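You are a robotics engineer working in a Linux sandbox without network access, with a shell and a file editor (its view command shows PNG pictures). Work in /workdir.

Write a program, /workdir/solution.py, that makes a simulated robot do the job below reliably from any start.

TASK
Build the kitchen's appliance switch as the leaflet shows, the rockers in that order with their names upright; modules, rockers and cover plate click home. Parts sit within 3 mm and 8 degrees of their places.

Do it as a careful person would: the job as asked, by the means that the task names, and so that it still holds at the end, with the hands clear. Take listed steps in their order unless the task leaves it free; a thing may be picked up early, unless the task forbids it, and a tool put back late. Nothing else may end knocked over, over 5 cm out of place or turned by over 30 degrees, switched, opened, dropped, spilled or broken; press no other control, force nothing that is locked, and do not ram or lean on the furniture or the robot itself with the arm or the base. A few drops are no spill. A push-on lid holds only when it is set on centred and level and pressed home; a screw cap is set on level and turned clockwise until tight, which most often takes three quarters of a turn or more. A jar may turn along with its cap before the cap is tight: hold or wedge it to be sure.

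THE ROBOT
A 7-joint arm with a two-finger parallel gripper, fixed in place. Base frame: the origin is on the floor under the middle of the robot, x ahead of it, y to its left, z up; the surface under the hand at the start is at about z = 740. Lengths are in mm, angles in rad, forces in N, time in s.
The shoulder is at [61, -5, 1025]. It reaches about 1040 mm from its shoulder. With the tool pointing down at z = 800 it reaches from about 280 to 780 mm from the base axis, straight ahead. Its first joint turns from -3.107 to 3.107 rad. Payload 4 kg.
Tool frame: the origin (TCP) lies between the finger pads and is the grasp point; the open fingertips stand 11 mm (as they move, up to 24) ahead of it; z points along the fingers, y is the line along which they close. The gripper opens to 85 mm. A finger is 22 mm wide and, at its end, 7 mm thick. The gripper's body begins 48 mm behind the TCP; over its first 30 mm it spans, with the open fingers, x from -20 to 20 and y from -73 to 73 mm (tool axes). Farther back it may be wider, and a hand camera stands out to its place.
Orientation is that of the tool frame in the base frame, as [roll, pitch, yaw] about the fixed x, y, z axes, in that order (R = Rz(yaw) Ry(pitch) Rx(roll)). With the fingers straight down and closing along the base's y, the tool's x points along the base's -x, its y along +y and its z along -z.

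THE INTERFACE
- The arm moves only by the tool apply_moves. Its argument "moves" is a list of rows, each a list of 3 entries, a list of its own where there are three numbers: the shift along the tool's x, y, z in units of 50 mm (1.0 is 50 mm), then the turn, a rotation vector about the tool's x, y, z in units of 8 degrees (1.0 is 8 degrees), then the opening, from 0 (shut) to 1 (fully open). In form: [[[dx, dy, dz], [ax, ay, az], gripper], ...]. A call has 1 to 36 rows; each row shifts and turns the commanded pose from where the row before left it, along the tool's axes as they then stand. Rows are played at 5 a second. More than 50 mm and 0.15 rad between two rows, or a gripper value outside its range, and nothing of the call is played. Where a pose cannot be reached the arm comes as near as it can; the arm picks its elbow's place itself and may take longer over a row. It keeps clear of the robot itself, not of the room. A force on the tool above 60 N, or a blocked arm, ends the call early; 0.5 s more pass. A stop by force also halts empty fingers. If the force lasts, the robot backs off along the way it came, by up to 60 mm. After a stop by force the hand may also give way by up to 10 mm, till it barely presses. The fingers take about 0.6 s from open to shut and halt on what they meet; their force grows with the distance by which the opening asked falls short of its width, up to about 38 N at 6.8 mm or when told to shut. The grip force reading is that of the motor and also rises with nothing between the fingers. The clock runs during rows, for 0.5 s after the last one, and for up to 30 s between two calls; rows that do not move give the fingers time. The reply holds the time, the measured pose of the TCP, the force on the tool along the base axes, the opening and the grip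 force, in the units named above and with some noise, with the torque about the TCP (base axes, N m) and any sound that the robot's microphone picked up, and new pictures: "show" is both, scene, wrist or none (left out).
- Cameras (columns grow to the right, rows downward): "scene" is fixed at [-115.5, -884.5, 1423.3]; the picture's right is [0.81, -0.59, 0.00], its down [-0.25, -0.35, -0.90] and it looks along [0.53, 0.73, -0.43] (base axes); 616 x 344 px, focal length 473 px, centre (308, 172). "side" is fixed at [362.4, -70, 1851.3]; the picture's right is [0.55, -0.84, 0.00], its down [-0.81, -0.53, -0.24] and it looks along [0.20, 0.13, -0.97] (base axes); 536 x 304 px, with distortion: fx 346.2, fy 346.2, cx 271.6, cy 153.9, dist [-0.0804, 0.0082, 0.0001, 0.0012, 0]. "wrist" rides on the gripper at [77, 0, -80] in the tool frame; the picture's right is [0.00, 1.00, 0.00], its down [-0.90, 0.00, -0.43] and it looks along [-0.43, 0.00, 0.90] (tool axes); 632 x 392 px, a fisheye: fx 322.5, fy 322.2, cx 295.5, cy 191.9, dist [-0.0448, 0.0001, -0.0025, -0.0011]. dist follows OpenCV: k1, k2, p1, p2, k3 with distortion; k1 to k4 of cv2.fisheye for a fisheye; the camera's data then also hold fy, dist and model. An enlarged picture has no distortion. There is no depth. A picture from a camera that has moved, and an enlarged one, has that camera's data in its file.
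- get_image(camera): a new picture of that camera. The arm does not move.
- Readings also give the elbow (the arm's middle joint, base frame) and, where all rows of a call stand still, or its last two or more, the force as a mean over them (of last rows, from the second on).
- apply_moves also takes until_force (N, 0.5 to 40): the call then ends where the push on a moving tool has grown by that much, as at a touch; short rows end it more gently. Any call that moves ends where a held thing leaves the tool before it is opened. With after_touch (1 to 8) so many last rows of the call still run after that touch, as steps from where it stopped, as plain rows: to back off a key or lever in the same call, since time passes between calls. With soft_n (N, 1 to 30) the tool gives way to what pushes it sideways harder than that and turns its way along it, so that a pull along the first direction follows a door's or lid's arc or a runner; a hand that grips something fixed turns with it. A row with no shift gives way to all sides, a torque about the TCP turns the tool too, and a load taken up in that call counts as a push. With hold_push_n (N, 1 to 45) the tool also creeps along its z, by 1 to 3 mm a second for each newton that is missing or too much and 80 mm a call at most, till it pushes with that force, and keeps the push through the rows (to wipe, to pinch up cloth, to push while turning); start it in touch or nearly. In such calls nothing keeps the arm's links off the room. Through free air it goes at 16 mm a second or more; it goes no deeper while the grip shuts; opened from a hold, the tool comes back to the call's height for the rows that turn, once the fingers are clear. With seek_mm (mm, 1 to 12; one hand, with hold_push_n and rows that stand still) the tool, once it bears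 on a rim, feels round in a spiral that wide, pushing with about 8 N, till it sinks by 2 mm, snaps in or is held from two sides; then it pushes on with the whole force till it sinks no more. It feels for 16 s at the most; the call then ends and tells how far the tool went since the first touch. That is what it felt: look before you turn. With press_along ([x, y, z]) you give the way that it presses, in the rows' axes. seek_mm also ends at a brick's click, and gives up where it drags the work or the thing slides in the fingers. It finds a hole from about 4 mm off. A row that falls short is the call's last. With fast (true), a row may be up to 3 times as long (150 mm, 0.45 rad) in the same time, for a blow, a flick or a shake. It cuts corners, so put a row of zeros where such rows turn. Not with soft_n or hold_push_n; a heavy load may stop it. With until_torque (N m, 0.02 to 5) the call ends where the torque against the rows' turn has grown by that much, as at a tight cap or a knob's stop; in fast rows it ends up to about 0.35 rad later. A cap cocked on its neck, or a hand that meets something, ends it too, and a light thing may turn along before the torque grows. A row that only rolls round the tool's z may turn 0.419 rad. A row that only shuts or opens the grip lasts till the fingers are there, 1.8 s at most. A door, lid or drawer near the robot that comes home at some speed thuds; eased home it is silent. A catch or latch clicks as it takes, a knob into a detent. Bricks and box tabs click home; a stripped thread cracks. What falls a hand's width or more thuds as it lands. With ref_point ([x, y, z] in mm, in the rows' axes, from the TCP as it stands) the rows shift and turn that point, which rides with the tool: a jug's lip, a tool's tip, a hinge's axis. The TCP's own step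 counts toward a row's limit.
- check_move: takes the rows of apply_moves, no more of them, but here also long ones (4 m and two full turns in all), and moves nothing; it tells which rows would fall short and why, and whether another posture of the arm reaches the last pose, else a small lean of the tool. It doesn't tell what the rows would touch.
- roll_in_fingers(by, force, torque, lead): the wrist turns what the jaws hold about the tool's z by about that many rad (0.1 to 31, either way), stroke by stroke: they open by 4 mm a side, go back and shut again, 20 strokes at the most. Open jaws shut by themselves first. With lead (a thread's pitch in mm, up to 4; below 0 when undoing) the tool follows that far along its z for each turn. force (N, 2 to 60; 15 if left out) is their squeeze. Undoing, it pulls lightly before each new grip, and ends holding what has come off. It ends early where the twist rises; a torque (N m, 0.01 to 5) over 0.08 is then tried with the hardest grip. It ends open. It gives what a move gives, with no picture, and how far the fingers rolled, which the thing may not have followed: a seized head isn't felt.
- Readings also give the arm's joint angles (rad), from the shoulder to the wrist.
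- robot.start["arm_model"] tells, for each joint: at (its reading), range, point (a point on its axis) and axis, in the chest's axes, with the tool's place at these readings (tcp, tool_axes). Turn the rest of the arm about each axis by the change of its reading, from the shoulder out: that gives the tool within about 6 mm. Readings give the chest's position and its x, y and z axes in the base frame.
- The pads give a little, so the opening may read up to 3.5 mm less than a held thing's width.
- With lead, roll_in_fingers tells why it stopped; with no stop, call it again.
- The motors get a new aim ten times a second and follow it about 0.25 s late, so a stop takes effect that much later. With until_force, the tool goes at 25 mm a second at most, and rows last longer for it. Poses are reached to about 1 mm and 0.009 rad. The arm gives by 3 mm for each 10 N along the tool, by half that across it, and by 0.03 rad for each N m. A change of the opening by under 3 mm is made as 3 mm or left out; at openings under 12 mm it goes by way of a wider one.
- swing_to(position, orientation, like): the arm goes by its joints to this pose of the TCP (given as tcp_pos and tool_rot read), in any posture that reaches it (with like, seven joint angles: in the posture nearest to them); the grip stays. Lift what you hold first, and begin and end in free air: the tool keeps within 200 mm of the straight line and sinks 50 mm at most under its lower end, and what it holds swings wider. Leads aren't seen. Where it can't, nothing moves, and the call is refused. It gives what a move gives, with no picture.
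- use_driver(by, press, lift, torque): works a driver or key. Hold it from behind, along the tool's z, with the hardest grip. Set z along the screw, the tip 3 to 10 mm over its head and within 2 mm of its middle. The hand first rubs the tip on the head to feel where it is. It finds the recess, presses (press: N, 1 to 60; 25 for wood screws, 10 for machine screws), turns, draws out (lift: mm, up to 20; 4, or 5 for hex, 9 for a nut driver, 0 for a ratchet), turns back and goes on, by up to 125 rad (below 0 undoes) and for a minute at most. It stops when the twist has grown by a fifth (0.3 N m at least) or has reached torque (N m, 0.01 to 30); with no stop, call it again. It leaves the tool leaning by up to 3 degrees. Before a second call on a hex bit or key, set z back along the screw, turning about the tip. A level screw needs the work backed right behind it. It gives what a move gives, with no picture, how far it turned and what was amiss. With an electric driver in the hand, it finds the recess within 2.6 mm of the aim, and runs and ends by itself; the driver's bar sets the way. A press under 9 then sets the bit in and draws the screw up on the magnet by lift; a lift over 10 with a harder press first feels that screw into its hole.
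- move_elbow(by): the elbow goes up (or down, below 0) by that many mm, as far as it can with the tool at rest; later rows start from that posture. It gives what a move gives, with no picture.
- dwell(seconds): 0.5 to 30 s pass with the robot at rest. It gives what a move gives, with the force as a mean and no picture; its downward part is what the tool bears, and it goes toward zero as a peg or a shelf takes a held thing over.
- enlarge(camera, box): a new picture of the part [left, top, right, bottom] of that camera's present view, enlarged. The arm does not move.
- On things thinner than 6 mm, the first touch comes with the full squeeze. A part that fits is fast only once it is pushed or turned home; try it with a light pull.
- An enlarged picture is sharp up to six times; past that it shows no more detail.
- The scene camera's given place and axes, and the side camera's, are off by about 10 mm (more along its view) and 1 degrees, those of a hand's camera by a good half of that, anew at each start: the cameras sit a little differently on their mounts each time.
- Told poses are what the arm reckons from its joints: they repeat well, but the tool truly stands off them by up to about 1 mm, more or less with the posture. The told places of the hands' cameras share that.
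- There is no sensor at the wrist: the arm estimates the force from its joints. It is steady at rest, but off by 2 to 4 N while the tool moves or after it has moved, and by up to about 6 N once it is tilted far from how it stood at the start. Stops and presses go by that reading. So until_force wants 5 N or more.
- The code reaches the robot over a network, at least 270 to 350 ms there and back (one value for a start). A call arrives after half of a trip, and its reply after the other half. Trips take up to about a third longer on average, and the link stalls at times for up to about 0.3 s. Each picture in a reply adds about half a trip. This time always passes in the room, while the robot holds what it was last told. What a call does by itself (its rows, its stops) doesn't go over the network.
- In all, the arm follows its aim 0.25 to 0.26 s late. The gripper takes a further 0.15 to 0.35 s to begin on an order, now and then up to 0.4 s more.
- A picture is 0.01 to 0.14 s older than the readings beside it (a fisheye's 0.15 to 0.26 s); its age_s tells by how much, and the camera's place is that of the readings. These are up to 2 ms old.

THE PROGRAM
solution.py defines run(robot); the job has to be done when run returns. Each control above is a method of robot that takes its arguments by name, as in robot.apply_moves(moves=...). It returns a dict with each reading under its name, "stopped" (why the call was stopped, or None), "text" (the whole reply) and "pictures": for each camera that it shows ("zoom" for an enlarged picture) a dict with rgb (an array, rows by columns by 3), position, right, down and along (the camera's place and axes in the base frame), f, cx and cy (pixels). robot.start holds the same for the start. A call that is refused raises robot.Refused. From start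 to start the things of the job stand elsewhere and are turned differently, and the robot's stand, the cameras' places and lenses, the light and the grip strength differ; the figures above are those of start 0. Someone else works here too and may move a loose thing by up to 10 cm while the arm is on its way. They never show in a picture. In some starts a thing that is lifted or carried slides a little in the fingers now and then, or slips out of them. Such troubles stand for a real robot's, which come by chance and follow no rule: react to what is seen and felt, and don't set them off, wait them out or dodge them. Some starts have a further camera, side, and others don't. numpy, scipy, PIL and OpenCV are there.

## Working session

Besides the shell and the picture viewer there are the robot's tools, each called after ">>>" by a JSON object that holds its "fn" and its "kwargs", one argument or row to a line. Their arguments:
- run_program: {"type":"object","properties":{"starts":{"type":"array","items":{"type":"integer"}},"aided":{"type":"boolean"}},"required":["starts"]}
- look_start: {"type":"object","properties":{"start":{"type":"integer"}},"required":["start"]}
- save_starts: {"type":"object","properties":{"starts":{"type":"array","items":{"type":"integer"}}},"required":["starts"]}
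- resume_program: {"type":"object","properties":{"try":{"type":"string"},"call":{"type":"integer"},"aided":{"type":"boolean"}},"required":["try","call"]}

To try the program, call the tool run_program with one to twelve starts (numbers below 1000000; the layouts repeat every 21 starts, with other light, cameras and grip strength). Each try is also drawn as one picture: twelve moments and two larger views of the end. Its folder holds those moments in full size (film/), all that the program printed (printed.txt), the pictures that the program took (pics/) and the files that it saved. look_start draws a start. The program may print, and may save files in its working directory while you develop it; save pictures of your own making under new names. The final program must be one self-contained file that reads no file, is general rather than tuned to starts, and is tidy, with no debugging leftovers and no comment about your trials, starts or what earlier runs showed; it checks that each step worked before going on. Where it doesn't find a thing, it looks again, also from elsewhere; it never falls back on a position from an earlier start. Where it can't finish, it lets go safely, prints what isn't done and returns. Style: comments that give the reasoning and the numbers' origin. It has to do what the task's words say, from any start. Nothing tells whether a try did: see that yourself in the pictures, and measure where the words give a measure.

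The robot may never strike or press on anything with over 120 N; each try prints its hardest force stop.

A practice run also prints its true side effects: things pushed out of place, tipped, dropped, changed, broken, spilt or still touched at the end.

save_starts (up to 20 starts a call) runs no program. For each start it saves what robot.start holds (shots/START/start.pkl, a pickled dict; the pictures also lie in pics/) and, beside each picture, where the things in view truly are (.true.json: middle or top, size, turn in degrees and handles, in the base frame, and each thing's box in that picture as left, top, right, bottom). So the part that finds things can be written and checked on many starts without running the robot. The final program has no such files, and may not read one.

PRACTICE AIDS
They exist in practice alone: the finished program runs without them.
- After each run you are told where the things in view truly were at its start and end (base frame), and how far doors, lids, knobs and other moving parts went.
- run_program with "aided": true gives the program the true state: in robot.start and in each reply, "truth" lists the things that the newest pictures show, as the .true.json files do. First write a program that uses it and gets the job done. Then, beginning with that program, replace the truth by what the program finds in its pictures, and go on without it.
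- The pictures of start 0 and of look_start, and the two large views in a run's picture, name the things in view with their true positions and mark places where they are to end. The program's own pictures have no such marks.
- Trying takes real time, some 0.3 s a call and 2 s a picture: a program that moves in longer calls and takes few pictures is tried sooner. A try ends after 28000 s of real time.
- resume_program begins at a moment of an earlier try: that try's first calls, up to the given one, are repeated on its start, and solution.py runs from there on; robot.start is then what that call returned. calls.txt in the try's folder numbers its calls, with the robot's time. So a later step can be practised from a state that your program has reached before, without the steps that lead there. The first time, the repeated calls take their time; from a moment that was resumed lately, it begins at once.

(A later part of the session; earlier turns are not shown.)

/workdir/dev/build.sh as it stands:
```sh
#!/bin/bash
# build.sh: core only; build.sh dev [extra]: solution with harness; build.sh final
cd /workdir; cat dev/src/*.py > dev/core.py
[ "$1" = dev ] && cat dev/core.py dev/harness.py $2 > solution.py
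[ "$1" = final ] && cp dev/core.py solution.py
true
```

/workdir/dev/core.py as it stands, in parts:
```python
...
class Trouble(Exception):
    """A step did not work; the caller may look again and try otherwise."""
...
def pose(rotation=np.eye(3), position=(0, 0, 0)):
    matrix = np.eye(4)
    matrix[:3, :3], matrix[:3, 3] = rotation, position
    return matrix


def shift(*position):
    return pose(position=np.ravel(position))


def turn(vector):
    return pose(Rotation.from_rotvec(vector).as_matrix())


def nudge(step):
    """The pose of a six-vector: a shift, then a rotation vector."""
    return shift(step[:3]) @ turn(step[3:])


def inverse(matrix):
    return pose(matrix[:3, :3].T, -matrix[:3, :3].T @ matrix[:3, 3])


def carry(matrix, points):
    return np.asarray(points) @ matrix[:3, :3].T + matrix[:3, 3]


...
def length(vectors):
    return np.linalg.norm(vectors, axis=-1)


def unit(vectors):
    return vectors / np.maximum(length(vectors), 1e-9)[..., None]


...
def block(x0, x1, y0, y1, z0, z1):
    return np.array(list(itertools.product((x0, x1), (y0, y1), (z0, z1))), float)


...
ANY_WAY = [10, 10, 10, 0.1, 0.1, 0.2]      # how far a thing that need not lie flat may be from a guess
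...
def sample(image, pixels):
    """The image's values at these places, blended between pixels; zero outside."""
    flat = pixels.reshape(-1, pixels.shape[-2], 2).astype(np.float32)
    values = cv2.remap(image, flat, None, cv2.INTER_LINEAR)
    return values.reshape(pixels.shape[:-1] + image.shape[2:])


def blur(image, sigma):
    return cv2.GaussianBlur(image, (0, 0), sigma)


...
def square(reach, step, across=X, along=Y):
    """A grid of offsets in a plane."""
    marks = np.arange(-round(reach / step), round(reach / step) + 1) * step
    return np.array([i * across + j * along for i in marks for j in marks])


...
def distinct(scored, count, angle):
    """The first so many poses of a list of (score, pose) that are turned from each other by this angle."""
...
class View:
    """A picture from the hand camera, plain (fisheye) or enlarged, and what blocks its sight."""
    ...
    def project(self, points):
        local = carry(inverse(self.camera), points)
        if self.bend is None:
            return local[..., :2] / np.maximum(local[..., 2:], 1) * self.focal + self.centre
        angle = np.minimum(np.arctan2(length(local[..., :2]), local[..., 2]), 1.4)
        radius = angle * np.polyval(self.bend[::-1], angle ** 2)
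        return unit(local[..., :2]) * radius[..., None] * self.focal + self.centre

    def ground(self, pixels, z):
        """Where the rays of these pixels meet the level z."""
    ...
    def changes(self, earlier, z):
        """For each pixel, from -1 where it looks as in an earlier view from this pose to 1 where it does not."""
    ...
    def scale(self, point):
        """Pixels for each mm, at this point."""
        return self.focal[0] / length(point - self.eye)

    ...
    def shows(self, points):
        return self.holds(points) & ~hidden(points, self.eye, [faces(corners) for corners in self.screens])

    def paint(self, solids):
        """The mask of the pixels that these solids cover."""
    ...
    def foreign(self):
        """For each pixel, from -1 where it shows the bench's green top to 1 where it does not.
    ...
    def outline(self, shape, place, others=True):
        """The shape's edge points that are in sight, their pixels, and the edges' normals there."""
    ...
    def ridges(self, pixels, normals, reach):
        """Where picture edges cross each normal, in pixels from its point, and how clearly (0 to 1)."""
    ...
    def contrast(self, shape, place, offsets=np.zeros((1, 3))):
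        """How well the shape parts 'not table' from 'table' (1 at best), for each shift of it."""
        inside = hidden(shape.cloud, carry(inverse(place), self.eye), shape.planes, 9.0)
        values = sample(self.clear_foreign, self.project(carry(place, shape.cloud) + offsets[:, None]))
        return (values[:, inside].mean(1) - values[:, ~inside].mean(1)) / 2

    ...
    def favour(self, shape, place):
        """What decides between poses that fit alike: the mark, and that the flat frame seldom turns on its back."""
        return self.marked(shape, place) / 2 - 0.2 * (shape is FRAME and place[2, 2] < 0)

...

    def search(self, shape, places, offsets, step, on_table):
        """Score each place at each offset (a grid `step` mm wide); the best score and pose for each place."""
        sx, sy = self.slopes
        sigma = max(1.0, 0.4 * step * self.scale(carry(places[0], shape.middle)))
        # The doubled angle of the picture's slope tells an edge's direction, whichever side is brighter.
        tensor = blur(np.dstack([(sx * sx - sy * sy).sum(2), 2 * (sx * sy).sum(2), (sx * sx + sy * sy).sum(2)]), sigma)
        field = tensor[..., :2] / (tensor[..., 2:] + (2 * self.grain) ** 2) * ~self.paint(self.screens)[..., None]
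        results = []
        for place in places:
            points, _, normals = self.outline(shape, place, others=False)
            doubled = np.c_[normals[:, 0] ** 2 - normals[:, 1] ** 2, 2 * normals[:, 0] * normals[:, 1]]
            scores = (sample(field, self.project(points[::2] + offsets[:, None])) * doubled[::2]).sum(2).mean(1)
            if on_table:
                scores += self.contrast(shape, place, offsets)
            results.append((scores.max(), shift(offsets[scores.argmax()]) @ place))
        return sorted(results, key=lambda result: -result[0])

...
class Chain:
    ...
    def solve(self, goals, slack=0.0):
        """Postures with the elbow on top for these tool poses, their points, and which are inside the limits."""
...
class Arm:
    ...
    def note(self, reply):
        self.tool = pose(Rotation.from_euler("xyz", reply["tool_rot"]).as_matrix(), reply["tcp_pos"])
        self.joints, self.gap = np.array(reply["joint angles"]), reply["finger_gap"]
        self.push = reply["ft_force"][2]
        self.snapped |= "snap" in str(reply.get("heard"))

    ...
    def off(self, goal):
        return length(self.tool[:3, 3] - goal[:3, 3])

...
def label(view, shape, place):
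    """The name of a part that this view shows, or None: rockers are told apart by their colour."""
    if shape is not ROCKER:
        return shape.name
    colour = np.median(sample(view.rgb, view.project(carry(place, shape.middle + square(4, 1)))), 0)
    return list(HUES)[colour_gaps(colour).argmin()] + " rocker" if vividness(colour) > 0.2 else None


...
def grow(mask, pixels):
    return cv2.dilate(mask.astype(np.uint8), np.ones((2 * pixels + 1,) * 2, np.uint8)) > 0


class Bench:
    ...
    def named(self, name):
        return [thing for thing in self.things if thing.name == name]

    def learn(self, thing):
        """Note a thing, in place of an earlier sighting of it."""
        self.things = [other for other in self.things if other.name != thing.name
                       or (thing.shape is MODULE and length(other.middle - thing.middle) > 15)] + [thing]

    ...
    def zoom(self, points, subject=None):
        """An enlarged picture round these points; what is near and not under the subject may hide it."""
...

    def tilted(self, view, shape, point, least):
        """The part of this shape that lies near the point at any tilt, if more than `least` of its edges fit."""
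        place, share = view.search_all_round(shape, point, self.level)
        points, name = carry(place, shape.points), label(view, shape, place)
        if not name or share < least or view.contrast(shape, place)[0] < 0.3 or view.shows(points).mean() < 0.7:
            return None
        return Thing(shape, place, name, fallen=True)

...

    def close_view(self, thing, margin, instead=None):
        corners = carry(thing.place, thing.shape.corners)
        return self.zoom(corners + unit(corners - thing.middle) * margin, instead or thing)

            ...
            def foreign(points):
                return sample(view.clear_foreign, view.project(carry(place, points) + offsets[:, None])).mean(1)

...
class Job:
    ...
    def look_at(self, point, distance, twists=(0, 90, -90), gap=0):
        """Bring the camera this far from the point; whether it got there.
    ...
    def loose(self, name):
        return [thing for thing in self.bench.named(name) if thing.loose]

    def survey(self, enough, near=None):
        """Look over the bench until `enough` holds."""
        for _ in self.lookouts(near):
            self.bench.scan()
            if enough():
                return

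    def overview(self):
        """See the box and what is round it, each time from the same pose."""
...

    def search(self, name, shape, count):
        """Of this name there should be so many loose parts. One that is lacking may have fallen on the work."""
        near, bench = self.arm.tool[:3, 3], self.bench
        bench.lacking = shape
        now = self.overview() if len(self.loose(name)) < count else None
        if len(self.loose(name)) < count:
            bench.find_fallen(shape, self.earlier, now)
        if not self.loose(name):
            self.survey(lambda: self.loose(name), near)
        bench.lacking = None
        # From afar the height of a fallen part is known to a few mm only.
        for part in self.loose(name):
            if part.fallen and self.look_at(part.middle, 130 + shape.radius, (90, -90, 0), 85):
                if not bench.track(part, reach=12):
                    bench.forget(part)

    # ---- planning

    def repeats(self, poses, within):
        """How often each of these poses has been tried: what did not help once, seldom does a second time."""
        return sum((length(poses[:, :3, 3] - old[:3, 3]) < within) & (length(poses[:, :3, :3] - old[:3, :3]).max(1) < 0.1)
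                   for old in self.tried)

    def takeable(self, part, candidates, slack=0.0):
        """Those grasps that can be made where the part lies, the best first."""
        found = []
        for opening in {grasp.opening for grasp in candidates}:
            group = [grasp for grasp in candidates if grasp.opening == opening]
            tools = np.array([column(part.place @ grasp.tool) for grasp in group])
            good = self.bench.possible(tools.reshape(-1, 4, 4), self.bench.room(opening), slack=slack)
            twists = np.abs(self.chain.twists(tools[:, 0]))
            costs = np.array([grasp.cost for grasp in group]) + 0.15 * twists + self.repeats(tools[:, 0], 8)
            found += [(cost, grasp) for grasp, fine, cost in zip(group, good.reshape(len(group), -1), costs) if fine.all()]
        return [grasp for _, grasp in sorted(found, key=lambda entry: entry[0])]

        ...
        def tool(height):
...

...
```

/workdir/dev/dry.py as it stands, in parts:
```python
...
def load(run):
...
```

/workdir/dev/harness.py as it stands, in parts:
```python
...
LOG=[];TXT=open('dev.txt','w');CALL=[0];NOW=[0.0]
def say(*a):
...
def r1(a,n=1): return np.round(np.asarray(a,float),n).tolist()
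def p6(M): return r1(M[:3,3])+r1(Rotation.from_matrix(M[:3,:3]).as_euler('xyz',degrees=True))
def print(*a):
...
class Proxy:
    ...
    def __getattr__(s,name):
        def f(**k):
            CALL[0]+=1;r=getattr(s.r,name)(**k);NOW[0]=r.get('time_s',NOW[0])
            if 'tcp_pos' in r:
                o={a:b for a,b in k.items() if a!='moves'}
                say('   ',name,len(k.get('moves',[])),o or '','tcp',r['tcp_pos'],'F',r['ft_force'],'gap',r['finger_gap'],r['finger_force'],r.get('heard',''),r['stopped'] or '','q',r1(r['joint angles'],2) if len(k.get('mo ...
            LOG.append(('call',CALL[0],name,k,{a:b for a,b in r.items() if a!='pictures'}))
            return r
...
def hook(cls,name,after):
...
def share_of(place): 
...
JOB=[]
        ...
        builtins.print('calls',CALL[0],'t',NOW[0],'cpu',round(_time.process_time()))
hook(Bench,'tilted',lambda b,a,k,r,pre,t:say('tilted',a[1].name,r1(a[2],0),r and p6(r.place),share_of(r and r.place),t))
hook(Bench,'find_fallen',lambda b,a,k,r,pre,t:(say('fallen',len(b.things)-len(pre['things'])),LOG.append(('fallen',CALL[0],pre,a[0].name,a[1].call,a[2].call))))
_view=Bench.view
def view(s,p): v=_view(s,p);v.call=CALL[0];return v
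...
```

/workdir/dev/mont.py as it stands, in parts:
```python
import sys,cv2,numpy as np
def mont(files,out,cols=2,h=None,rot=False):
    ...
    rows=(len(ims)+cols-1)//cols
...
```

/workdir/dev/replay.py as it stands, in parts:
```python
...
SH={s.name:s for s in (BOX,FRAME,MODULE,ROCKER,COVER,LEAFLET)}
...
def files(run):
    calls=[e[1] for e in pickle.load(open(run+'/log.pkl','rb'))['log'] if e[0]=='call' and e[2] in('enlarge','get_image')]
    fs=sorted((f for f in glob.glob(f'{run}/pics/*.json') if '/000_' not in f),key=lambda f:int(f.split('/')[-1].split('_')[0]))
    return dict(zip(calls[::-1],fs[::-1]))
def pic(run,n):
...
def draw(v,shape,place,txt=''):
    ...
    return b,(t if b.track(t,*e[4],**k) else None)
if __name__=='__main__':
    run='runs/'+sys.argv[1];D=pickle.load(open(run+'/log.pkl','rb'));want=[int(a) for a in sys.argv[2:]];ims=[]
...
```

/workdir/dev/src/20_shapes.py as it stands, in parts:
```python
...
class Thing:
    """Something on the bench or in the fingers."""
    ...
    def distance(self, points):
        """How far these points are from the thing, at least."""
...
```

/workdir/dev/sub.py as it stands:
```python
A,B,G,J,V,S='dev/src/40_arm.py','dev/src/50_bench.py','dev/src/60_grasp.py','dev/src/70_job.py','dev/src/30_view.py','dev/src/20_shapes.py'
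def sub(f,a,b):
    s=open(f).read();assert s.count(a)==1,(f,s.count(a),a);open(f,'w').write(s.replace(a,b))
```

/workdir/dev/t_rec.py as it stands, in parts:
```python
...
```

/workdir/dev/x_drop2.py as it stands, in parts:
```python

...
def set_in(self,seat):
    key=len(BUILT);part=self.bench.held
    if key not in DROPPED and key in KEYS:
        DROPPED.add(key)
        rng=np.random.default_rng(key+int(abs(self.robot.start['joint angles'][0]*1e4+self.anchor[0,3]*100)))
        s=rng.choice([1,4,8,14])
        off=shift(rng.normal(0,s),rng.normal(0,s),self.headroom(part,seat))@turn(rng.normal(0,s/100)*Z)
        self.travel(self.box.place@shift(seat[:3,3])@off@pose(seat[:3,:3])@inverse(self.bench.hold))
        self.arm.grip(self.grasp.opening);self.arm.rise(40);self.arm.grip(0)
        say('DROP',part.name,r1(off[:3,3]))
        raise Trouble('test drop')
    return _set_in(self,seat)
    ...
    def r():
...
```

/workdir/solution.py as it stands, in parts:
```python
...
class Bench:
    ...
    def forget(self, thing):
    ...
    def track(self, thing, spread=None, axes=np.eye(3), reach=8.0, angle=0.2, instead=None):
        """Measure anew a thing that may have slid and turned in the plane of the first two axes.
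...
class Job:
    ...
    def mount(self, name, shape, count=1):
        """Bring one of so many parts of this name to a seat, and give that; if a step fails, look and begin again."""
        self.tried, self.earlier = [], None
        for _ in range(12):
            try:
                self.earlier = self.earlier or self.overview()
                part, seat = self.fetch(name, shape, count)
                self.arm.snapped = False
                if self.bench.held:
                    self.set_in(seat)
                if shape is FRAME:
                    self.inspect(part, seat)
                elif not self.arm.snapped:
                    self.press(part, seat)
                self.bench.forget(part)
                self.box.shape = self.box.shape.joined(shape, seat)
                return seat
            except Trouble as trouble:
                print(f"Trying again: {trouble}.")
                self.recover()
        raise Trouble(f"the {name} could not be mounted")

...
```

View /workdir/dev/a.png

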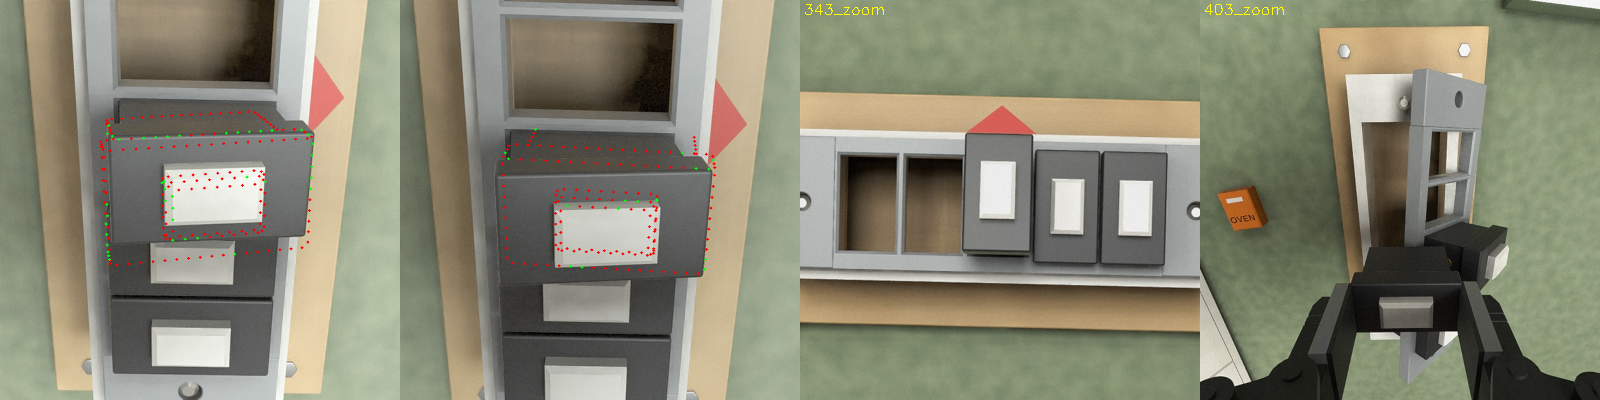

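```bash
cd /workdir; cp -r dev/src dev/src_031; cat > /tmp/e.py <<'E'
import sys,re;sys.path.insert(0,'dev')
from sub import *
s=open(V).read()
i=s.index("    def search(self, shape, places, offsets, step, on_table):")
s=s[:i]+'''    def edge_scores(self, shape, places, offsets, step):
        """How well the shape's edges lie along the picture's, for each place at each offset (a grid `step` mm wide)."""
        sx, sy = self.slopes
        sigma = max(1.0, 0.4 * step * self.scale(carry(places[0], shape.middle)))
        # The doubled angle of the picture's slope tells an edge's direction, whichever side is brighter.
        tensor = blur(np.dstack([(sx * sx - sy * sy).sum(2), 2 * (sx * sy).sum(2), (sx * sx + sy * sy).sum(2)]), sigma)
        field = tensor[..., :2] / (tensor[..., 2:] + (2 * self.grain) ** 2) * ~self.paint(self.screens)[..., None]
        scores = []
        for place in places:
            points, _, normals = self.outline(shape, place, others=False)
            doubled = np.c_[normals[:, 0] ** 2 - normals[:, 1] ** 2, 2 * normals[:, 0] * normals[:, 1]]
            scores.append((sample(field, self.project(points[::2] + offsets[:, None])) * doubled[::2]).sum(2).mean(1))
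        return np.array(scores)

    def search(self, shape, places, offsets, step, on_table, others=()):
        """The best score and pose for each place, the best first. Other views of the same thing count as well."""
        scores = np.mean([view.edge_scores(shape, places, offsets, step) for view in (self, *others)], 0)
        if on_table:
            scores += [self.contrast(shape, place, offsets) / (1 + len(others)) for place in places]
        return [(scores[i].max(), shift(offsets[scores[i].argmax()]) @ places[i]) for i in np.argsort(-scores.max(1))]

    def search_all_round(self, shape, point, sunk, others=()):
        """The pose of a thing near this point that may be tilted in any way, and its share of edge points that fit.

        Round each rest many poses are scored coarsely; the best are shaken, less and less, and scored more finely.
        `sunk` tells how deep a pose would lie inside the bench or the work.
        """
        random, ray, fits = np.random.default_rng(0), unit(point - self.eye), []
        for rest in shape.rests:
            places = [shift(point) @ turn(random.normal(0, [0.35, 0.35, 0])) @ turn(random.uniform(0, 2 * np.pi) * Z)
                      @ pose(rest[:3, :3]) @ shift(-shape.middle) for _ in range(400)]
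            for step, shake in zip(np.geomspace(shape.radius / 6, shape.step / 2, 4), (0.15, 0.08, 0.04, 0)):
                offsets = np.vstack([square(2 * step, step) + 2 * step * depth * ray
                                     for depth in ((-1, 0, 1) if others else (0,))])
                found = self.search(shape, places, offsets, step, True, others)
                best = distinct((entry for entry in found if sunk(entry[1]) < 2 * step + 4), 5, 0.25) or [found[0][1]]
                places = best + [shift(carry(place, shape.middle) + ray * random.normal(0, 100 * shake))
                                 @ turn(random.normal(0, shake, 3)) @ pose(place[:3, :3]) @ shift(-shape.middle)
                                 for place in best for _ in range(30)]
            fits += [self.fit(shape, place, ANY_WAY, reach=1.5 * shape.step, others=others) for place in best]
        fits = [(place, share * (sunk(place) < (4 if others else 10)), count) for place, share, count in fits]
        # Seen edge-on, a flat part would fit any straight line; so the more points fit, the better.
        merits = [(share - 0.6 + (self.contrast(shape, place)[0] / 2 + sum(view.favour(shape, place) for view in (self, *others)))
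                   / (1 + len(others))) * np.sqrt(count) for place, share, count in fits]
        return fits[np.argmax(merits)][:2]

    def fit(self, shape, guess, spread, axes=np.eye(3), reach=4.0, others=()):
        """Draw the shape's edges onto those of this view and the others, from up to `reach` mm off.

        `spread` is how far the guess may be off (three shifts, three turns, along `axes`).
        Gives the pose, the share of the edge points in sight that lie on an edge, and their number.
        """
        anchor = pose(axes, carry(guess, shape.middle))
        local, step, place = inverse(anchor) @ guess, np.zeros(6), guess
        probes = np.array([0.01] * 3 + [1e-4] * 3)
        for wideness in np.r_[np.linspace(1, 0, 8), 0, 0]:
            stiffness, force, hits = np.diag(np.power(spread, -2.0)), -step / np.square(spread), []
            for view in (self, *others):
                # Edges are found to a pixel or so, and the parts' own are rounded by a few tenths of a mm.
                widest, finest = np.maximum([2, 1.2], np.array([reach / 2, 0.25]) * view.scale(anchor[:3, 3]))
                width = finest * (widest / finest) ** wideness
                points, pixels, normals = view.outline(shape, place)
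                if len(points) < 20:
                    continue
                offsets, clearness = view.ridges(pixels, normals, int(2.5 * width) + 1)
                pull = clearness * np.exp(-0.5 * (offsets / width) ** 2)
                aim = (pull * offsets).sum(1) / (pull.sum(1) + 1e-9)
                # In a wide search whole edges err alike, so the guess must count for more there.
                weight = np.minimum(pull.sum(1), 1) * finest / width ** 3
                own = carry(inverse(place), points)
                rates = np.array([((view.project(carry(anchor @ nudge(step + change) @ local, own)) - pixels)
                                   * normals).sum(1) for change in np.diag(probes)]) / probes[:, None]
                stiffness += (rates * weight) @ rates.T
                force += (rates * weight) @ aim
                hits.extend(pull.max(1))
            if not hits:
                return guess, 0.0, 0
            step = step + np.linalg.solve(stiffness, force)
            place = anchor @ nudge(step) @ local
        return place, float(np.mean(hits)), len(hits)

'''
open(V,'w').write(s)
s=open(B).read()
i=s.index("    def tilted(self");k=s.index("    def close_view(")
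s=s[:i]+'''    def tilted(self, view, shape, point, least, others=()):
        """The part of this shape that lies near the point at any tilt, if more than `least` of its edges fit."""
        box = self.named("box")[0]

        def sunk(place):
            points = carry(place, shape.points)
            return -min(points[:, 2].min() - self.level, box.distance(points).min())

        place, share = view.search_all_round(shape, point, sunk, others)
        points, name = carry(place, shape.points), label(view, shape, place)
        if not name or share < least or view.contrast(shape, place)[0] < 0.2 or view.shows(points).mean() < 0.7:
            return None
        return Thing(shape, place, name, fallen=True)

    def changed_spots(self, shape, view):
        """Where such a part may have fallen, by what is foreign in this view; the nearest to the box first."""
        box, spots = self.named("box")[0], []
        blots = ndimage.binary_opening(ndimage.binary_closing(view.foreign > 0, iterations=4), iterations=3)
        others = [corners for thing in self.things if thing.loose for corners in thing.solids]
        labels, count = ndimage.label(blots & ~grow(view.paint(view.fingers + others), 4))
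        for index in range(count):
            centre, sides, _ = cv2.minAreaRect(np.float32(view.pixels[labels == index + 1]))
            # Down the blot's ray, as far as a part's middle could get: about 12 mm from the work or the bench.
            ray = view.ground(centre, self.level + np.arange(130.0, 10, -2))
            spot = ray[np.argmax(np.append(box.distance(ray[:-1]) < 12, True))]
            if max(sides) > 0.6 * shape.radius * view.scale(spot):
                spots.append(spot)
        return sorted(spots, key=lambda spot: length(spot - box.middle))[:3]

'''+s[k:]
open(B,'w').write(s)
s=open(J).read()
i=s.index("    def search(self, name");k=s.index("    # ---- planning")
s=s[:i]+'''    def search(self, name, shape, count):
        """Of this name there should be so many loose parts. One that is lacking may have fallen on the work."""
        near, bench, spots = self.arm.tool[:3, 3], self.bench, []

        def complete():
            return len(self.loose(name)) >= count

        bench.lacking = shape
        if not complete():
            now = self.overview()
            # The height is half way up what has been built.
            now.screens, now.foreign = now.fingers, now.changes(self.earlier, bench.level + 40)
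            spots = bench.changed_spots(shape, now)
        for spot in spots:
            if not complete():
                self.find_fallen(shape, spot, now)
        if not complete():
            self.survey(complete, near)
        bench.lacking = None
        if not complete() and any(spot[2] > bench.level + 50 for spot in spots):
            raise Trouble("something that cannot be made out lies on the work")

    def find_fallen(self, shape, spot, overview):
        """One view tells little about a dark part among others, and not its height; so see it from three sides."""
        views = []
        for twist in (90, 0, -90) if self.arm.joints[6] > 0 else (-90, 0, 90):
            if self.look_at(spot, 130 + 2 * shape.radius, (twist,), 85):
                views.append(self.bench.zoom(spot + (shape.radius + 20) * block(-1, 1, -1, 1, -0.3, 0.3)))
                views[-1].screens = views[-1].fingers
        part = self.bench.tilted(overview, shape, spot, 0.5, views)
        if part:
            self.bench.learn(part)

'''+s[k:]
open(J,'w').write(s)
sub('dev/harness.py',"""hook(Bench,'tilted',lambda b,a,k,r,pre,t:say('tilted',a[1].name,r1(a[2],0),r and p6(r.place),share_of(r and r.place),t))
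hook(Bench,'find_fallen',lambda b,a,k,r,pre,t:(say('fallen',len(b.things)-len(pre['things'])),LOG.append(('fallen',CALL[0],pre,a[0].name,a[1].call,a[2].call))))
""","""def a_tilt(b,a,k,r,pre,t):
    tr=sorted([x for x in TRUTH if a[1].name in x[0]],key=lambda x:length(x[1]-a[2]))[:2]
    say('tilted',a[1].name,r1(a[2],0),r and (r1(r.middle),r1(r.up,2)),share_of(r and r.place),t,[r1(x[1],0) for x in tr])
    if len(a)>4: LOG.append(('multi',CALL[0],pre,a[1].name,a[2],JOB[0].earlier.call,a[0].call,[v.call for v in a[4]],tr))
hook(Bench,'tilted',a_tilt)
""")
sub('dev/harness.py',"""            LOG.append(('call',""","""            if r.get('truth'): TRUTH[:]=[(x['name'],np.array(x.get('middle',x.get('top')),float)) for x in r['truth']]
            LOG.append(('call',""")
sub('dev/harness.py',"LOG=[];","LOG=[];TRUTH=[];")
E
python /tmp/e.py; head -c 500 shots/0/pics/000_wrist.true.json 2>/dev/null || ls shots/0 shots/0/pics; echo; dev/build.sh; OMP_NUM_THREADS=1 python dev/t_rec.py '030_start22[12]' 1 | tail -5
```

```text
{"time_s": 0.0, "things": [{"name": "grid frame", "centre": [480.0, 233.0, 744.0], "size": [168.0, 50.0, 8.0], "yaw": -173.0, "tilt": 0, "foot_top_z": [740.0, 748.0], "box": [280, 113, 327, 221]}, {"name": "switch module", "centre": [573.0, 418.0, 752.0], "size": [24.0, 42.0, 40.0], "yaw": -108.0, "tilt": 86, "foot_top_z": [738.0, 765.0], "box": [398, 208, 429, 240]}, {"name": "switch module", "centre": [878.0, 377.0, 752.0], "size": [24.0, 42.0, 40.0], "yaw": -47.0, "tilt": 86, "foot_top_z": [7
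22
```

```bash
cd /workdir; cat > /tmp/e.py <<'E'
import sys,re;sys.path.insert(0,'dev')
from sub import *
sub(J,'''        if not complete():
            now = self.overview()
            # The height is half way up what has been built.
            now.screens, now.foreign = now.fingers, now.changes(self.earlier, bench.level + 40)
            spots = bench.changed_spots(shape, now)
        for spot in spots:
            if not complete():
                self.find_fallen(shape, spot, now)
        if not complete():
            self.survey(complete, near)
        bench.lacking = None
''','''        if not complete():
            now = self.overview()
            # The height is half way up what has been built.
            now.screens, now.foreign = now.fingers, now.changes(self.earlier, bench.level + 40)
            spots = bench.changed_spots(shape, now)
        for spot in spots:
            if not complete():
                self.find_fallen(shape, spot, now)
        if not complete():
            self.survey(complete, near)
        bench.lacking = None
        for part in self.loose(name):
            if part.fallen and self.look_at(part.middle, 130 + shape.radius, (90, -90, 0), 85):
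                if not bench.track(part, reach=12):
                    bench.forget(part)
''')
sub('dev/harness.py',"""TRUTH[:]=[(x['name'],np.array(x.get('middle',x.get('top')),float)) for x in r['truth']]""",
"""TRUTH[:]=[(x['name'],np.array(x['centre'],float),x.get('tilt'),x.get('yaw')) for x in (r['truth']['things'] if isinstance(r['truth'],dict) else r['truth']) if 'centre' in x]""")
sub('dev/harness.py',"[r1(x[1],0) for x in tr])","[(r1(x[1],0),x[2]) for x in tr])")
E
python /tmp/e.py; sed -i 's/s=rng.choice(\[1,4,8,14\])/s=rng.choice([.5,2,5,10])/' dev/x_drop2.py; dev/build.sh dev dev/x_drop2.py; python -c "import ast;ast.parse(open('solution.py').read())"
cat > dev/drops.py <<'E'
"""drops.py RUN : compact story after drops"""
import sys,glob,re
for f in sorted(glob.glob(f'runs/{sys.argv[1]}*/dev.txt')):
    out=[];on=False
    for l in open(f):
        n=l[1:].split()[0] if l[0]=='[' else '';t=l[l.find(']')+2:].strip()
        if t.startswith('DROP'): on=True;out.append('\n  '+n+' D');continue
        if not on: continue
        if t.startswith('tilted'): out.append(n+' '+re.sub(r'tilted \w+ \[.*?\]','tilt',t).replace('.0,',',').replace('.0]',']').replace(' ','')[:120 if len(sys.argv)>2 else 75])
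        elif t.startswith('PRINT') and 'test drop' not in t: out.append(n+' !'+t[6:].replace('Trying again: ','').replace('the ','')[:40])
        elif t.startswith('> take'): out.append('T')
        elif t.startswith('> press'): out.append('P')
        elif t.startswith('> set_in'): out.append('S')
        elif t.startswith('> mount'): out.append('OK');on=False
        elif t.startswith('track') and 'False' in t: out.append(n+' notrack')
        elif t.startswith('locate') and float(t.split(']')[1].split()[0])<.62: out.append(n+' L'+t.split(']')[1].split()[0])
    print(f.split('/')[1],' '.join(out))
E
```

```text
(no output)
```

>>> {"fn": "run_program", "kwargs": {
  "starts": [233,235,237,239],
  "aided": true
}}

```text
start 233: the program ran to its end; ended at 965 s after 473 calls; force stops 0; side effects: none; picture: runs/032_start233/film.png
truly, at the start (base frame, mm): grid frame middle [95.0, -584.0, 744.0], turned 40.0 degrees; switch module middle [558.0, -602.0, 752.0], turned 28.0 degrees; switch module middle [417.0, -641.0, 752.0], turned 24.0 degrees; switch module middle [355.0, -576.0, 752.0], turned 40.0 degrees; switch module middle [535.0, -695.0, 752.0], turned 126.0 degrees; switch module middle [373.0, -510.0, 752.0], turned 21.0 degrees; red hob rocker middle [634.0, -137.0, 746.0], turned 173.0 degrees; orange oven rocker middle [457.0, -355.0, 746.0], turned -37.0 degrees; blue fridge rocker middle [613.0, -277.0, 746.0], turned 112.0 degrees; green washer rocker middle [696.0, -31.0, 746.0], turned 132.0 degrees; yellow hood rocker middle [646.0, -333.0, 746.0], turned 152.0 degrees; steel cover plate middle [754.0, -450.0, 750.0], turned 129.0 degrees; appliance switch leaflet middle [309.0, -294.0, 873.0], turned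 48.0 degrees
truly, at the end (base frame, mm): grid frame middle [545.0, -446.0, 796.0], turned 45.0 degrees; switch module middle [580.0, -411.0, 794.0], turned 45.0 degrees; switch module middle [545.0, -446.0, 794.0], turned 45.0 degrees; switch module middle [527.0, -464.0, 794.0], turned 45.0 degrees; switch module middle [562.0, -428.0, 794.0], turned -135.0 degrees; switch module middle [509.0, -481.0, 794.0], turned 45.0 degrees; red hob rocker middle [634.0, -137.0, 746.0], turned 173.0 degrees; orange oven rocker middle [457.0, -355.0, 746.0], turned -37.0 degrees; blue fridge rocker middle [613.0, -277.0, 746.0], turned 112.0 degrees; green washer rocker middle [696.0, -31.0, 746.0], turned 132.0 degrees; yellow hood rocker middle [646.0, -333.0, 746.0], turned 152.0 degrees; steel cover plate middle [754.0, -450.0, 750.0], turned 129.0 degrees; appliance switch leaflet middle [309.0, -294.0, 873.0], turned 48.0 degrees
[107 211s] Trying again: test drop.
[157 327s] Trying again: test drop.
[254 515s] Trying again: test drop.
[350 702s] Trying again: test drop.
[433 871s] Trying again: test drop.
[473 965s] stopped
calls 473 t 964.7 cpu 227

start 235: the program ran to its end; ended at 1196 s after 570 calls; force stops 0; side effects: none; picture: runs/032_start235/film.png
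truly, at the start (base frame, mm): grid frame middle [536.0, 223.0, 744.0], turned 12.0 degrees; switch module middle [746.0, 156.0, 752.0], turned 172.0 degrees; switch module middle [518.0, 320.0, 752.0], turned 11.0 degrees; switch module middle [506.0, 488.0, 752.0], turned 103.0 degrees; switch module middle [731.0, 351.0, 752.0], turned 74.0 degrees; switch module middle [619.0, 406.0, 752.0], turned 130.0 degrees; red hob rocker middle [759.0, 82.0, 746.0], turned -88.0 degrees; orange oven rocker middle [670.0, -110.0, 746.0], turned -139.0 degrees; blue fridge rocker middle [863.0, -296.0, 746.0], turned 86.0 degrees; green washer rocker middle [791.0, -152.0, 746.0], turned -52.0 degrees; yellow hood rocker middle [751.0, -5.0, 746.0], turned -153.0 degrees; steel cover plate middle [440.0, 58.0, 750.0], turned 18.0 degrees
truly, at the end (base frame, mm): grid frame middle [651.0, 80.0, 796.0], turned -90.0 degrees; switch module middle [651.0, 130.0, 794.0], turned 90.0 degrees; switch module middle [651.0, 55.0, 794.0], turned -90.0 degrees; switch module middle [651.0, 30.0, 794.0], turned 90.0 degrees; switch module middle [651.0, 105.0, 794.0], turned -90.0 degrees; switch module middle [651.0, 80.0, 794.0], turned 90.0 degrees; red hob rocker middle [759.0, 82.0, 746.0], turned -88.0 degrees; orange oven rocker middle [670.0, -110.0, 746.0], turned -139.0 degrees; blue fridge rocker middle [863.0, -296.0, 746.0], turned 86.0 degrees; green washer rocker middle [791.0, -152.0, 746.0], turned -52.0 degrees; yellow hood rocker middle [751.0, -5.0, 746.0], turned -153.0 degrees; steel cover plate middle [439.0, 59.0, 750.0], turned 19.0 degrees; appliance switch leaflet middle [938.0, 103.0, 873.0], turned -92.0 degrees
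[108 224s] Trying again: the arm did not get there (stopped in row 9: the held thing left the tool; the commanded pose is now the measured one).
[224 430s] Trying again: test drop.
[247 499s] Trying again: the arm did not get there (stopped in row 7: the held thing left the tool; the commanded pose is now the measured one).
[334 659s] Trying again: test drop.
[373 754s] Trying again: the arm did not get there (stopped in row 1: the held thing left the tool; the commanded pose is now the measured one).
[431 876s] Trying again: test drop.
[512 1054s] Trying again: test drop.
[570 1196s] stopped
calls 570 t 1196.2 cpu 247

start 237: the program ran to its end; ended at 1241 s after 577 calls; force stops 0; side effects: none; picture: runs/032_start237/film.png
truly, at the start (base frame, mm): grid frame middle [485.0, 187.0, 744.0], turned 177.0 degrees; switch module middle [627.0, 425.0, 752.0], turned 172.0 degrees; switch module middle [943.0, 410.0, 752.0], turned 90.0 degrees; switch module middle [746.0, 226.0, 752.0], turned 163.0 degrees; switch module middle [562.0, 464.0, 752.0], turned 3.0 degrees; switch module middle [659.0, 362.0, 752.0], turned 85.0 degrees; red hob rocker middle [767.0, 97.0, 746.0], turned -92.0 degrees; orange oven rocker middle [490.0, 104.0, 746.0], turned 161.0 degrees; blue fridge rocker middle [946.0, -190.0, 746.0], turned 164.0 degrees; green washer rocker middle [767.0, -165.0, 746.0], turned -164.0 degrees; yellow hood rocker middle [733.0, -39.0, 746.0], turned -30.0 degrees; steel cover plate middle [603.0, -257.0, 750.0], turned -94.0 degrees
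truly, at the end (base frame, mm): grid frame middle [650.0, 80.0, 796.0], turned 90.0 degrees; switch module middle [650.0, 80.0, 794.0], turned 90.0 degrees; switch module middle [650.0, 30.0, 794.0], turned 90.0 degrees; switch module middle [650.0, 130.0, 794.0], turned 90.0 degrees; switch module middle [650.0, 55.0, 794.0], turned -90.0 degrees; switch module middle [650.0, 105.0, 794.0], turned 90.0 degrees; red hob rocker middle [767.0, 97.0, 746.0], turned -92.0 degrees; orange oven rocker middle [490.0, 104.0, 746.0], turned 161.0 degrees; blue fridge rocker middle [946.0, -190.0, 746.0], turned 164.0 degrees; green washer rocker middle [767.0, -165.0, 746.0], turned -164.0 degrees; yellow hood rocker middle [733.0, -39.0, 746.0], turned -30.0 degrees; steel cover plate middle [602.0, -257.0, 750.0], turned -94.0 degrees; appliance switch leaflet middle [919.0, 70.0, 873.0], turned -89.0 degrees
[97 196s] Trying again: the arm did not get there (stopped in row 4: the held thing left the tool; the commanded pose is now the measured one).
[128 251s] Trying again: test drop.
[223 497s] Trying again: test drop.
[247 590s] Trying again: the module did not click home.
[331 726s] Trying again: test drop.
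[389 852s] Trying again: the module must be taken another way.
[418 907s] Trying again: test drop.
[511 1110s] Trying again: test drop.
[577 1241s] stopped
calls 577 t 1240.9 cpu 307

start 239: the program ran to its end; ended at 1138 s after 574 calls; force stops 0; side effects: none; picture: runs/032_start239/film.png
truly, at the start (base frame, mm): grid frame middle [499.0, -534.0, 744.0], turned 161.0 degrees; switch module middle [503.0, -211.0, 752.0], turned -43.0 degrees; switch module middle [709.0, -293.0, 752.0], turned 161.0 degrees; switch module middle [639.0, -320.0, 752.0], turned 81.0 degrees; switch module middle [637.0, -391.0, 752.0], turned -84.0 degrees; switch module middle [541.0, -318.0, 752.0], turned 97.0 degrees; red hob rocker middle [472.0, 107.0, 746.0], turned 172.0 degrees; orange oven rocker middle [638.0, 26.0, 746.0], turned -169.0 degrees; blue fridge rocker middle [502.0, -23.0, 746.0], turned -56.0 degrees; green washer rocker middle [702.0, 219.0, 746.0], turned 61.0 degrees; yellow hood rocker middle [709.0, -46.0, 746.0], turned 141.0 degrees; steel cover plate middle [776.0, 92.0, 750.0], turned -47.0 degrees; appliance switch leaflet middle [316.0, -130.0, 873.0], turned 90.0 degrees
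truly, at the end (base frame, mm): grid frame middle [600.0, -130.0, 796.0], turned -90.0 degrees; switch module middle [600.0, -80.0, 794.0], turned -90.0 degrees; switch module middle [600.0, -155.0, 794.0], turned 90.0 degrees; switch module middle [600.0, -180.0, 794.0], turned 90.0 degrees; switch module middle [600.0, -105.0, 794.0], turned -90.0 degrees; switch module middle [600.0, -130.0, 794.0], turned -90.0 degrees; red hob rocker middle [472.0, 107.0, 746.0], turned 172.0 degrees; orange oven rocker middle [638.0, 26.0, 746.0], turned -169.0 degrees; blue fridge rocker middle [502.0, -23.0, 746.0], turned -56.0 degrees; green washer rocker middle [702.0, 219.0, 746.0], turned 61.0 degrees; yellow hood rocker middle [709.0, -46.0, 746.0], turned 141.0 degrees; steel cover plate middle [776.0, 92.0, 750.0], turned -47.0 degrees; appliance switch leaflet middle [316.0, -130.0, 873.0], turned 90.0 degrees
[143 282s] Trying again: test drop.
[245 483s] Trying again: test drop.
[332 650s] Trying again: test drop.
[393 759s] Trying again: the module does not go in.
[455 869s] Trying again: test drop.
[538 1048s] Trying again: test drop.
[574 1138s] stopped
calls 574 t 1137.6 cpu 217
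```

```bash
cd /workdir; python dev/drops.py 032 1
```

```text
032_start233 
  107 D 118 tilt([507.3,-481,796.7],[-0.01,0.05,1])0.6826.65[([509,-480,795],0),([355,-576,752],86)] P OK 
  157 D 169 tilt([547.5,-446.4,812.9],[1,0.01,0.07])0.7725.46[([548,-445,812],86),([509,-481,794],0)] T T S P OK 
  254 D 265 tilt([541.5,-448.7,814.5],[-0.65,0,0.76])0.6625.1[([543,-448,814],40),([527,-463,794],0)] T T S P OK 
  350 D 362 tilt([565.4,-435.8,821.6],[0.12,0.45,0.89])0.6925.94[([567,-435,821],28),([544,-446,794],0)] T T S P OK 
  433 D 444 tilt([594.8,-413.7,822.2],[-0.06,-0.02,1])0.6327.03[([595,-414,820],0),([562,-428,794],0)] T S P 473 !stopped
032_start235 
  224 D 236 tilt([670.8,75.9,811],[-1,0,0.03])0.6525.23[([671,76,810],90),([651,130,794],0)] T 247 !arm did not get there (stopped in row 7: 250 tiltNone0.748.37[([577,49,752],86),([650,130,794],0)] T T T S P OK 
  334 D 346 tilt([651.2,63,812.2],[-1,0.01,0.08])0.6925.91[([652,63,812],87),([650,105,794],0)] T T S 373 !arm did not get there (stopped in row 1: 377 tiltNone0.599.29[([520,238,760],0),([650,130,794],0)] T S P OK 
  431 D 443 tilt([647.1,55.4,808.8],[-0.01,-0.62,0.79])0.6627.84[([647,55,808],38),([650,80,794],0)] T T S P OK 
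  512 D 524 tiltNone0.6226.6[([650,55,794],0),([650,80,794],0)] 524 tiltNone0.676.25[([650,55,794],0),([650,80,794],0)] T T S P 570 !stopped
032_start237 
  128 D 140 tiltNone0.4927.83[([653,130,808],38),([659,362,752],86)] 147 tiltNone0.3826.01[([653,130,808],38),([659,362,752],86)] 153 tilt([652,130.3,809.3],[0,0.62,0.78])0.6925.71[([653,130,808],38),([659,362,752],86)] T T S P OK 
  223 D 235 tiltNone0.525.45[([650,109,815],20),([650,130,794],0)] 241 tilt([649.6,108,817.1],[-0.39,-0,0.92])0.7126.85[([650,109,815],20),([650,130,794],0)] P 247 !module did not click home. T T S P OK 
  331 D 344 tilt([651.6,85.3,817.1],[-0.64,0.09,0.76])0.7428.62[([652,85,816],41),([650,105,794],0)] T T S P OK 
  418 D 430 tilt([649.9,57.9,814.8],[-0.65,-0,0.76])0.7126.79[([650,58,814],41),([650,80,794],0)] T T S P OK 
  511 D 516 tilt([619.4,-210.1,771.6],[1,0.03,0.02])0.787.89[([620,-209,772],89),([650,55,794],0)] T T T S P 577 !stopped
032_start239 
  143 D 156 tilt([603.3,-180.7,809.3],[-0,0.62,0.79])0.6826.57[([603,-180,808],38),([541,-318,752],86)] T T S P OK 
  245 D 248 tiltNone0.758.34[([441,-108,752],86),([601,-180,794],0)] T T T S P OK 
  332 D 335 tiltNone0.718.68[([495,-137,752],86),([601,-155,794],0)] T T T S 393 !module does not go in. T S P OK 
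  455 D 467 tilt([603.9,-111,817.3],[-0.68,-0.19,0.71])0.6727.76[([604,-110,816],45),([600,-130,794],0)] T T S P OK 
  538 D 550 tilt([588.7,-52.2,820.5],[0,0,1])0.7126.15[([588,-52,820],0),([600,-105,794],0)] T S P 574 !stopped
```

```bash
cd /workdir; cat > dev/t_multi.py <<'E'
"""t_multi.py 'glob' [calls] : replay multi-view searches"""
import sys,time;sys.path.insert(0,'dev')
from replay import *
def setup(run,D,e):
    b=bench(run,D,e[1],e[2]);b.held=None;b.arm.gap=85;vs=[]
    for n in [e[5],e[6]]+e[7]:
        p=pic(run,n);tool=[x[4] for x in D['log'] if x[0]=='call' and x[1]<=n and 'tcp_pos' in x[4]][-1]
        b.arm.tool=pose(Rotation.from_euler('xyz',tool['tool_rot']).as_matrix(),tool['tcp_pos']);vs.append(b.view(p))
    then,now,*close=vs;now.foreign=now.changes(then,b.level+40);return b,now,close
def cases(g):
    for run in sorted(glob.glob('runs/'+g)):
        D=pickle.load(open(run+'/log.pkl','rb'))
        for e in D['log']:
            if e[0]=='multi' and e[7]: yield run,D,e
if __name__=='__main__':
    ims=[];want=[int(a) for a in sys.argv[2:]]
    for run,D,e in cases(sys.argv[1]):
        if want and e[1] not in want: continue
        b,now,close=setup(run,D,e);sh=SH[e[3]];t0=time.time()
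        spots=b.changed_spots(sh,now);spot=min(spots,key=lambda s:length(s-e[4])) if spots else e[4]
        res=[];f=View.search_all_round
        def g(*a): res.append(f(*a));return res[-1]
        View.search_all_round=g;t=b.tilted(now,sh,spot,.5,close);View.search_all_round=f
        p,s=res[0];tr=e[8][0][1] if e[8] else spot
        print(run[5:],e[1],len(close),'spot',(spot-tr).round(),'err',length(carry(p,sh.middle)-tr).round(1),'share',round(s,2),'con',now.contrast(sh,p).round(2),bool(t),round(time.time()-t0),flush=True)
        ims+=[draw(v,sh,p) for v in close]+[np.repeat((now.foreign[...,None]*127+128).astype(np.uint8),3,2)]
    if want: mont(ims,'dev/a.png',4,350)
E
OMP_NUM_THREADS=1 python dev/t_multi.py 032_start237 140 147 153 235
```

```text
032_start237 140 3 spot [  2. -73.   2.] err 80.3 share 0.49 con [0.25] False 30
032_start237 147 3 spot [-30. -21.   4.] err 31.2 share 0.38 con [0.01] False 27
032_start237 153 3 spot [1. 7. 4.] err 1.7 share 0.69 con [0.38] True 28
032_start237 235 3 spot [ -9. -42.  -3.] err 62.7 share 0.5 con [0.15] False 29
```

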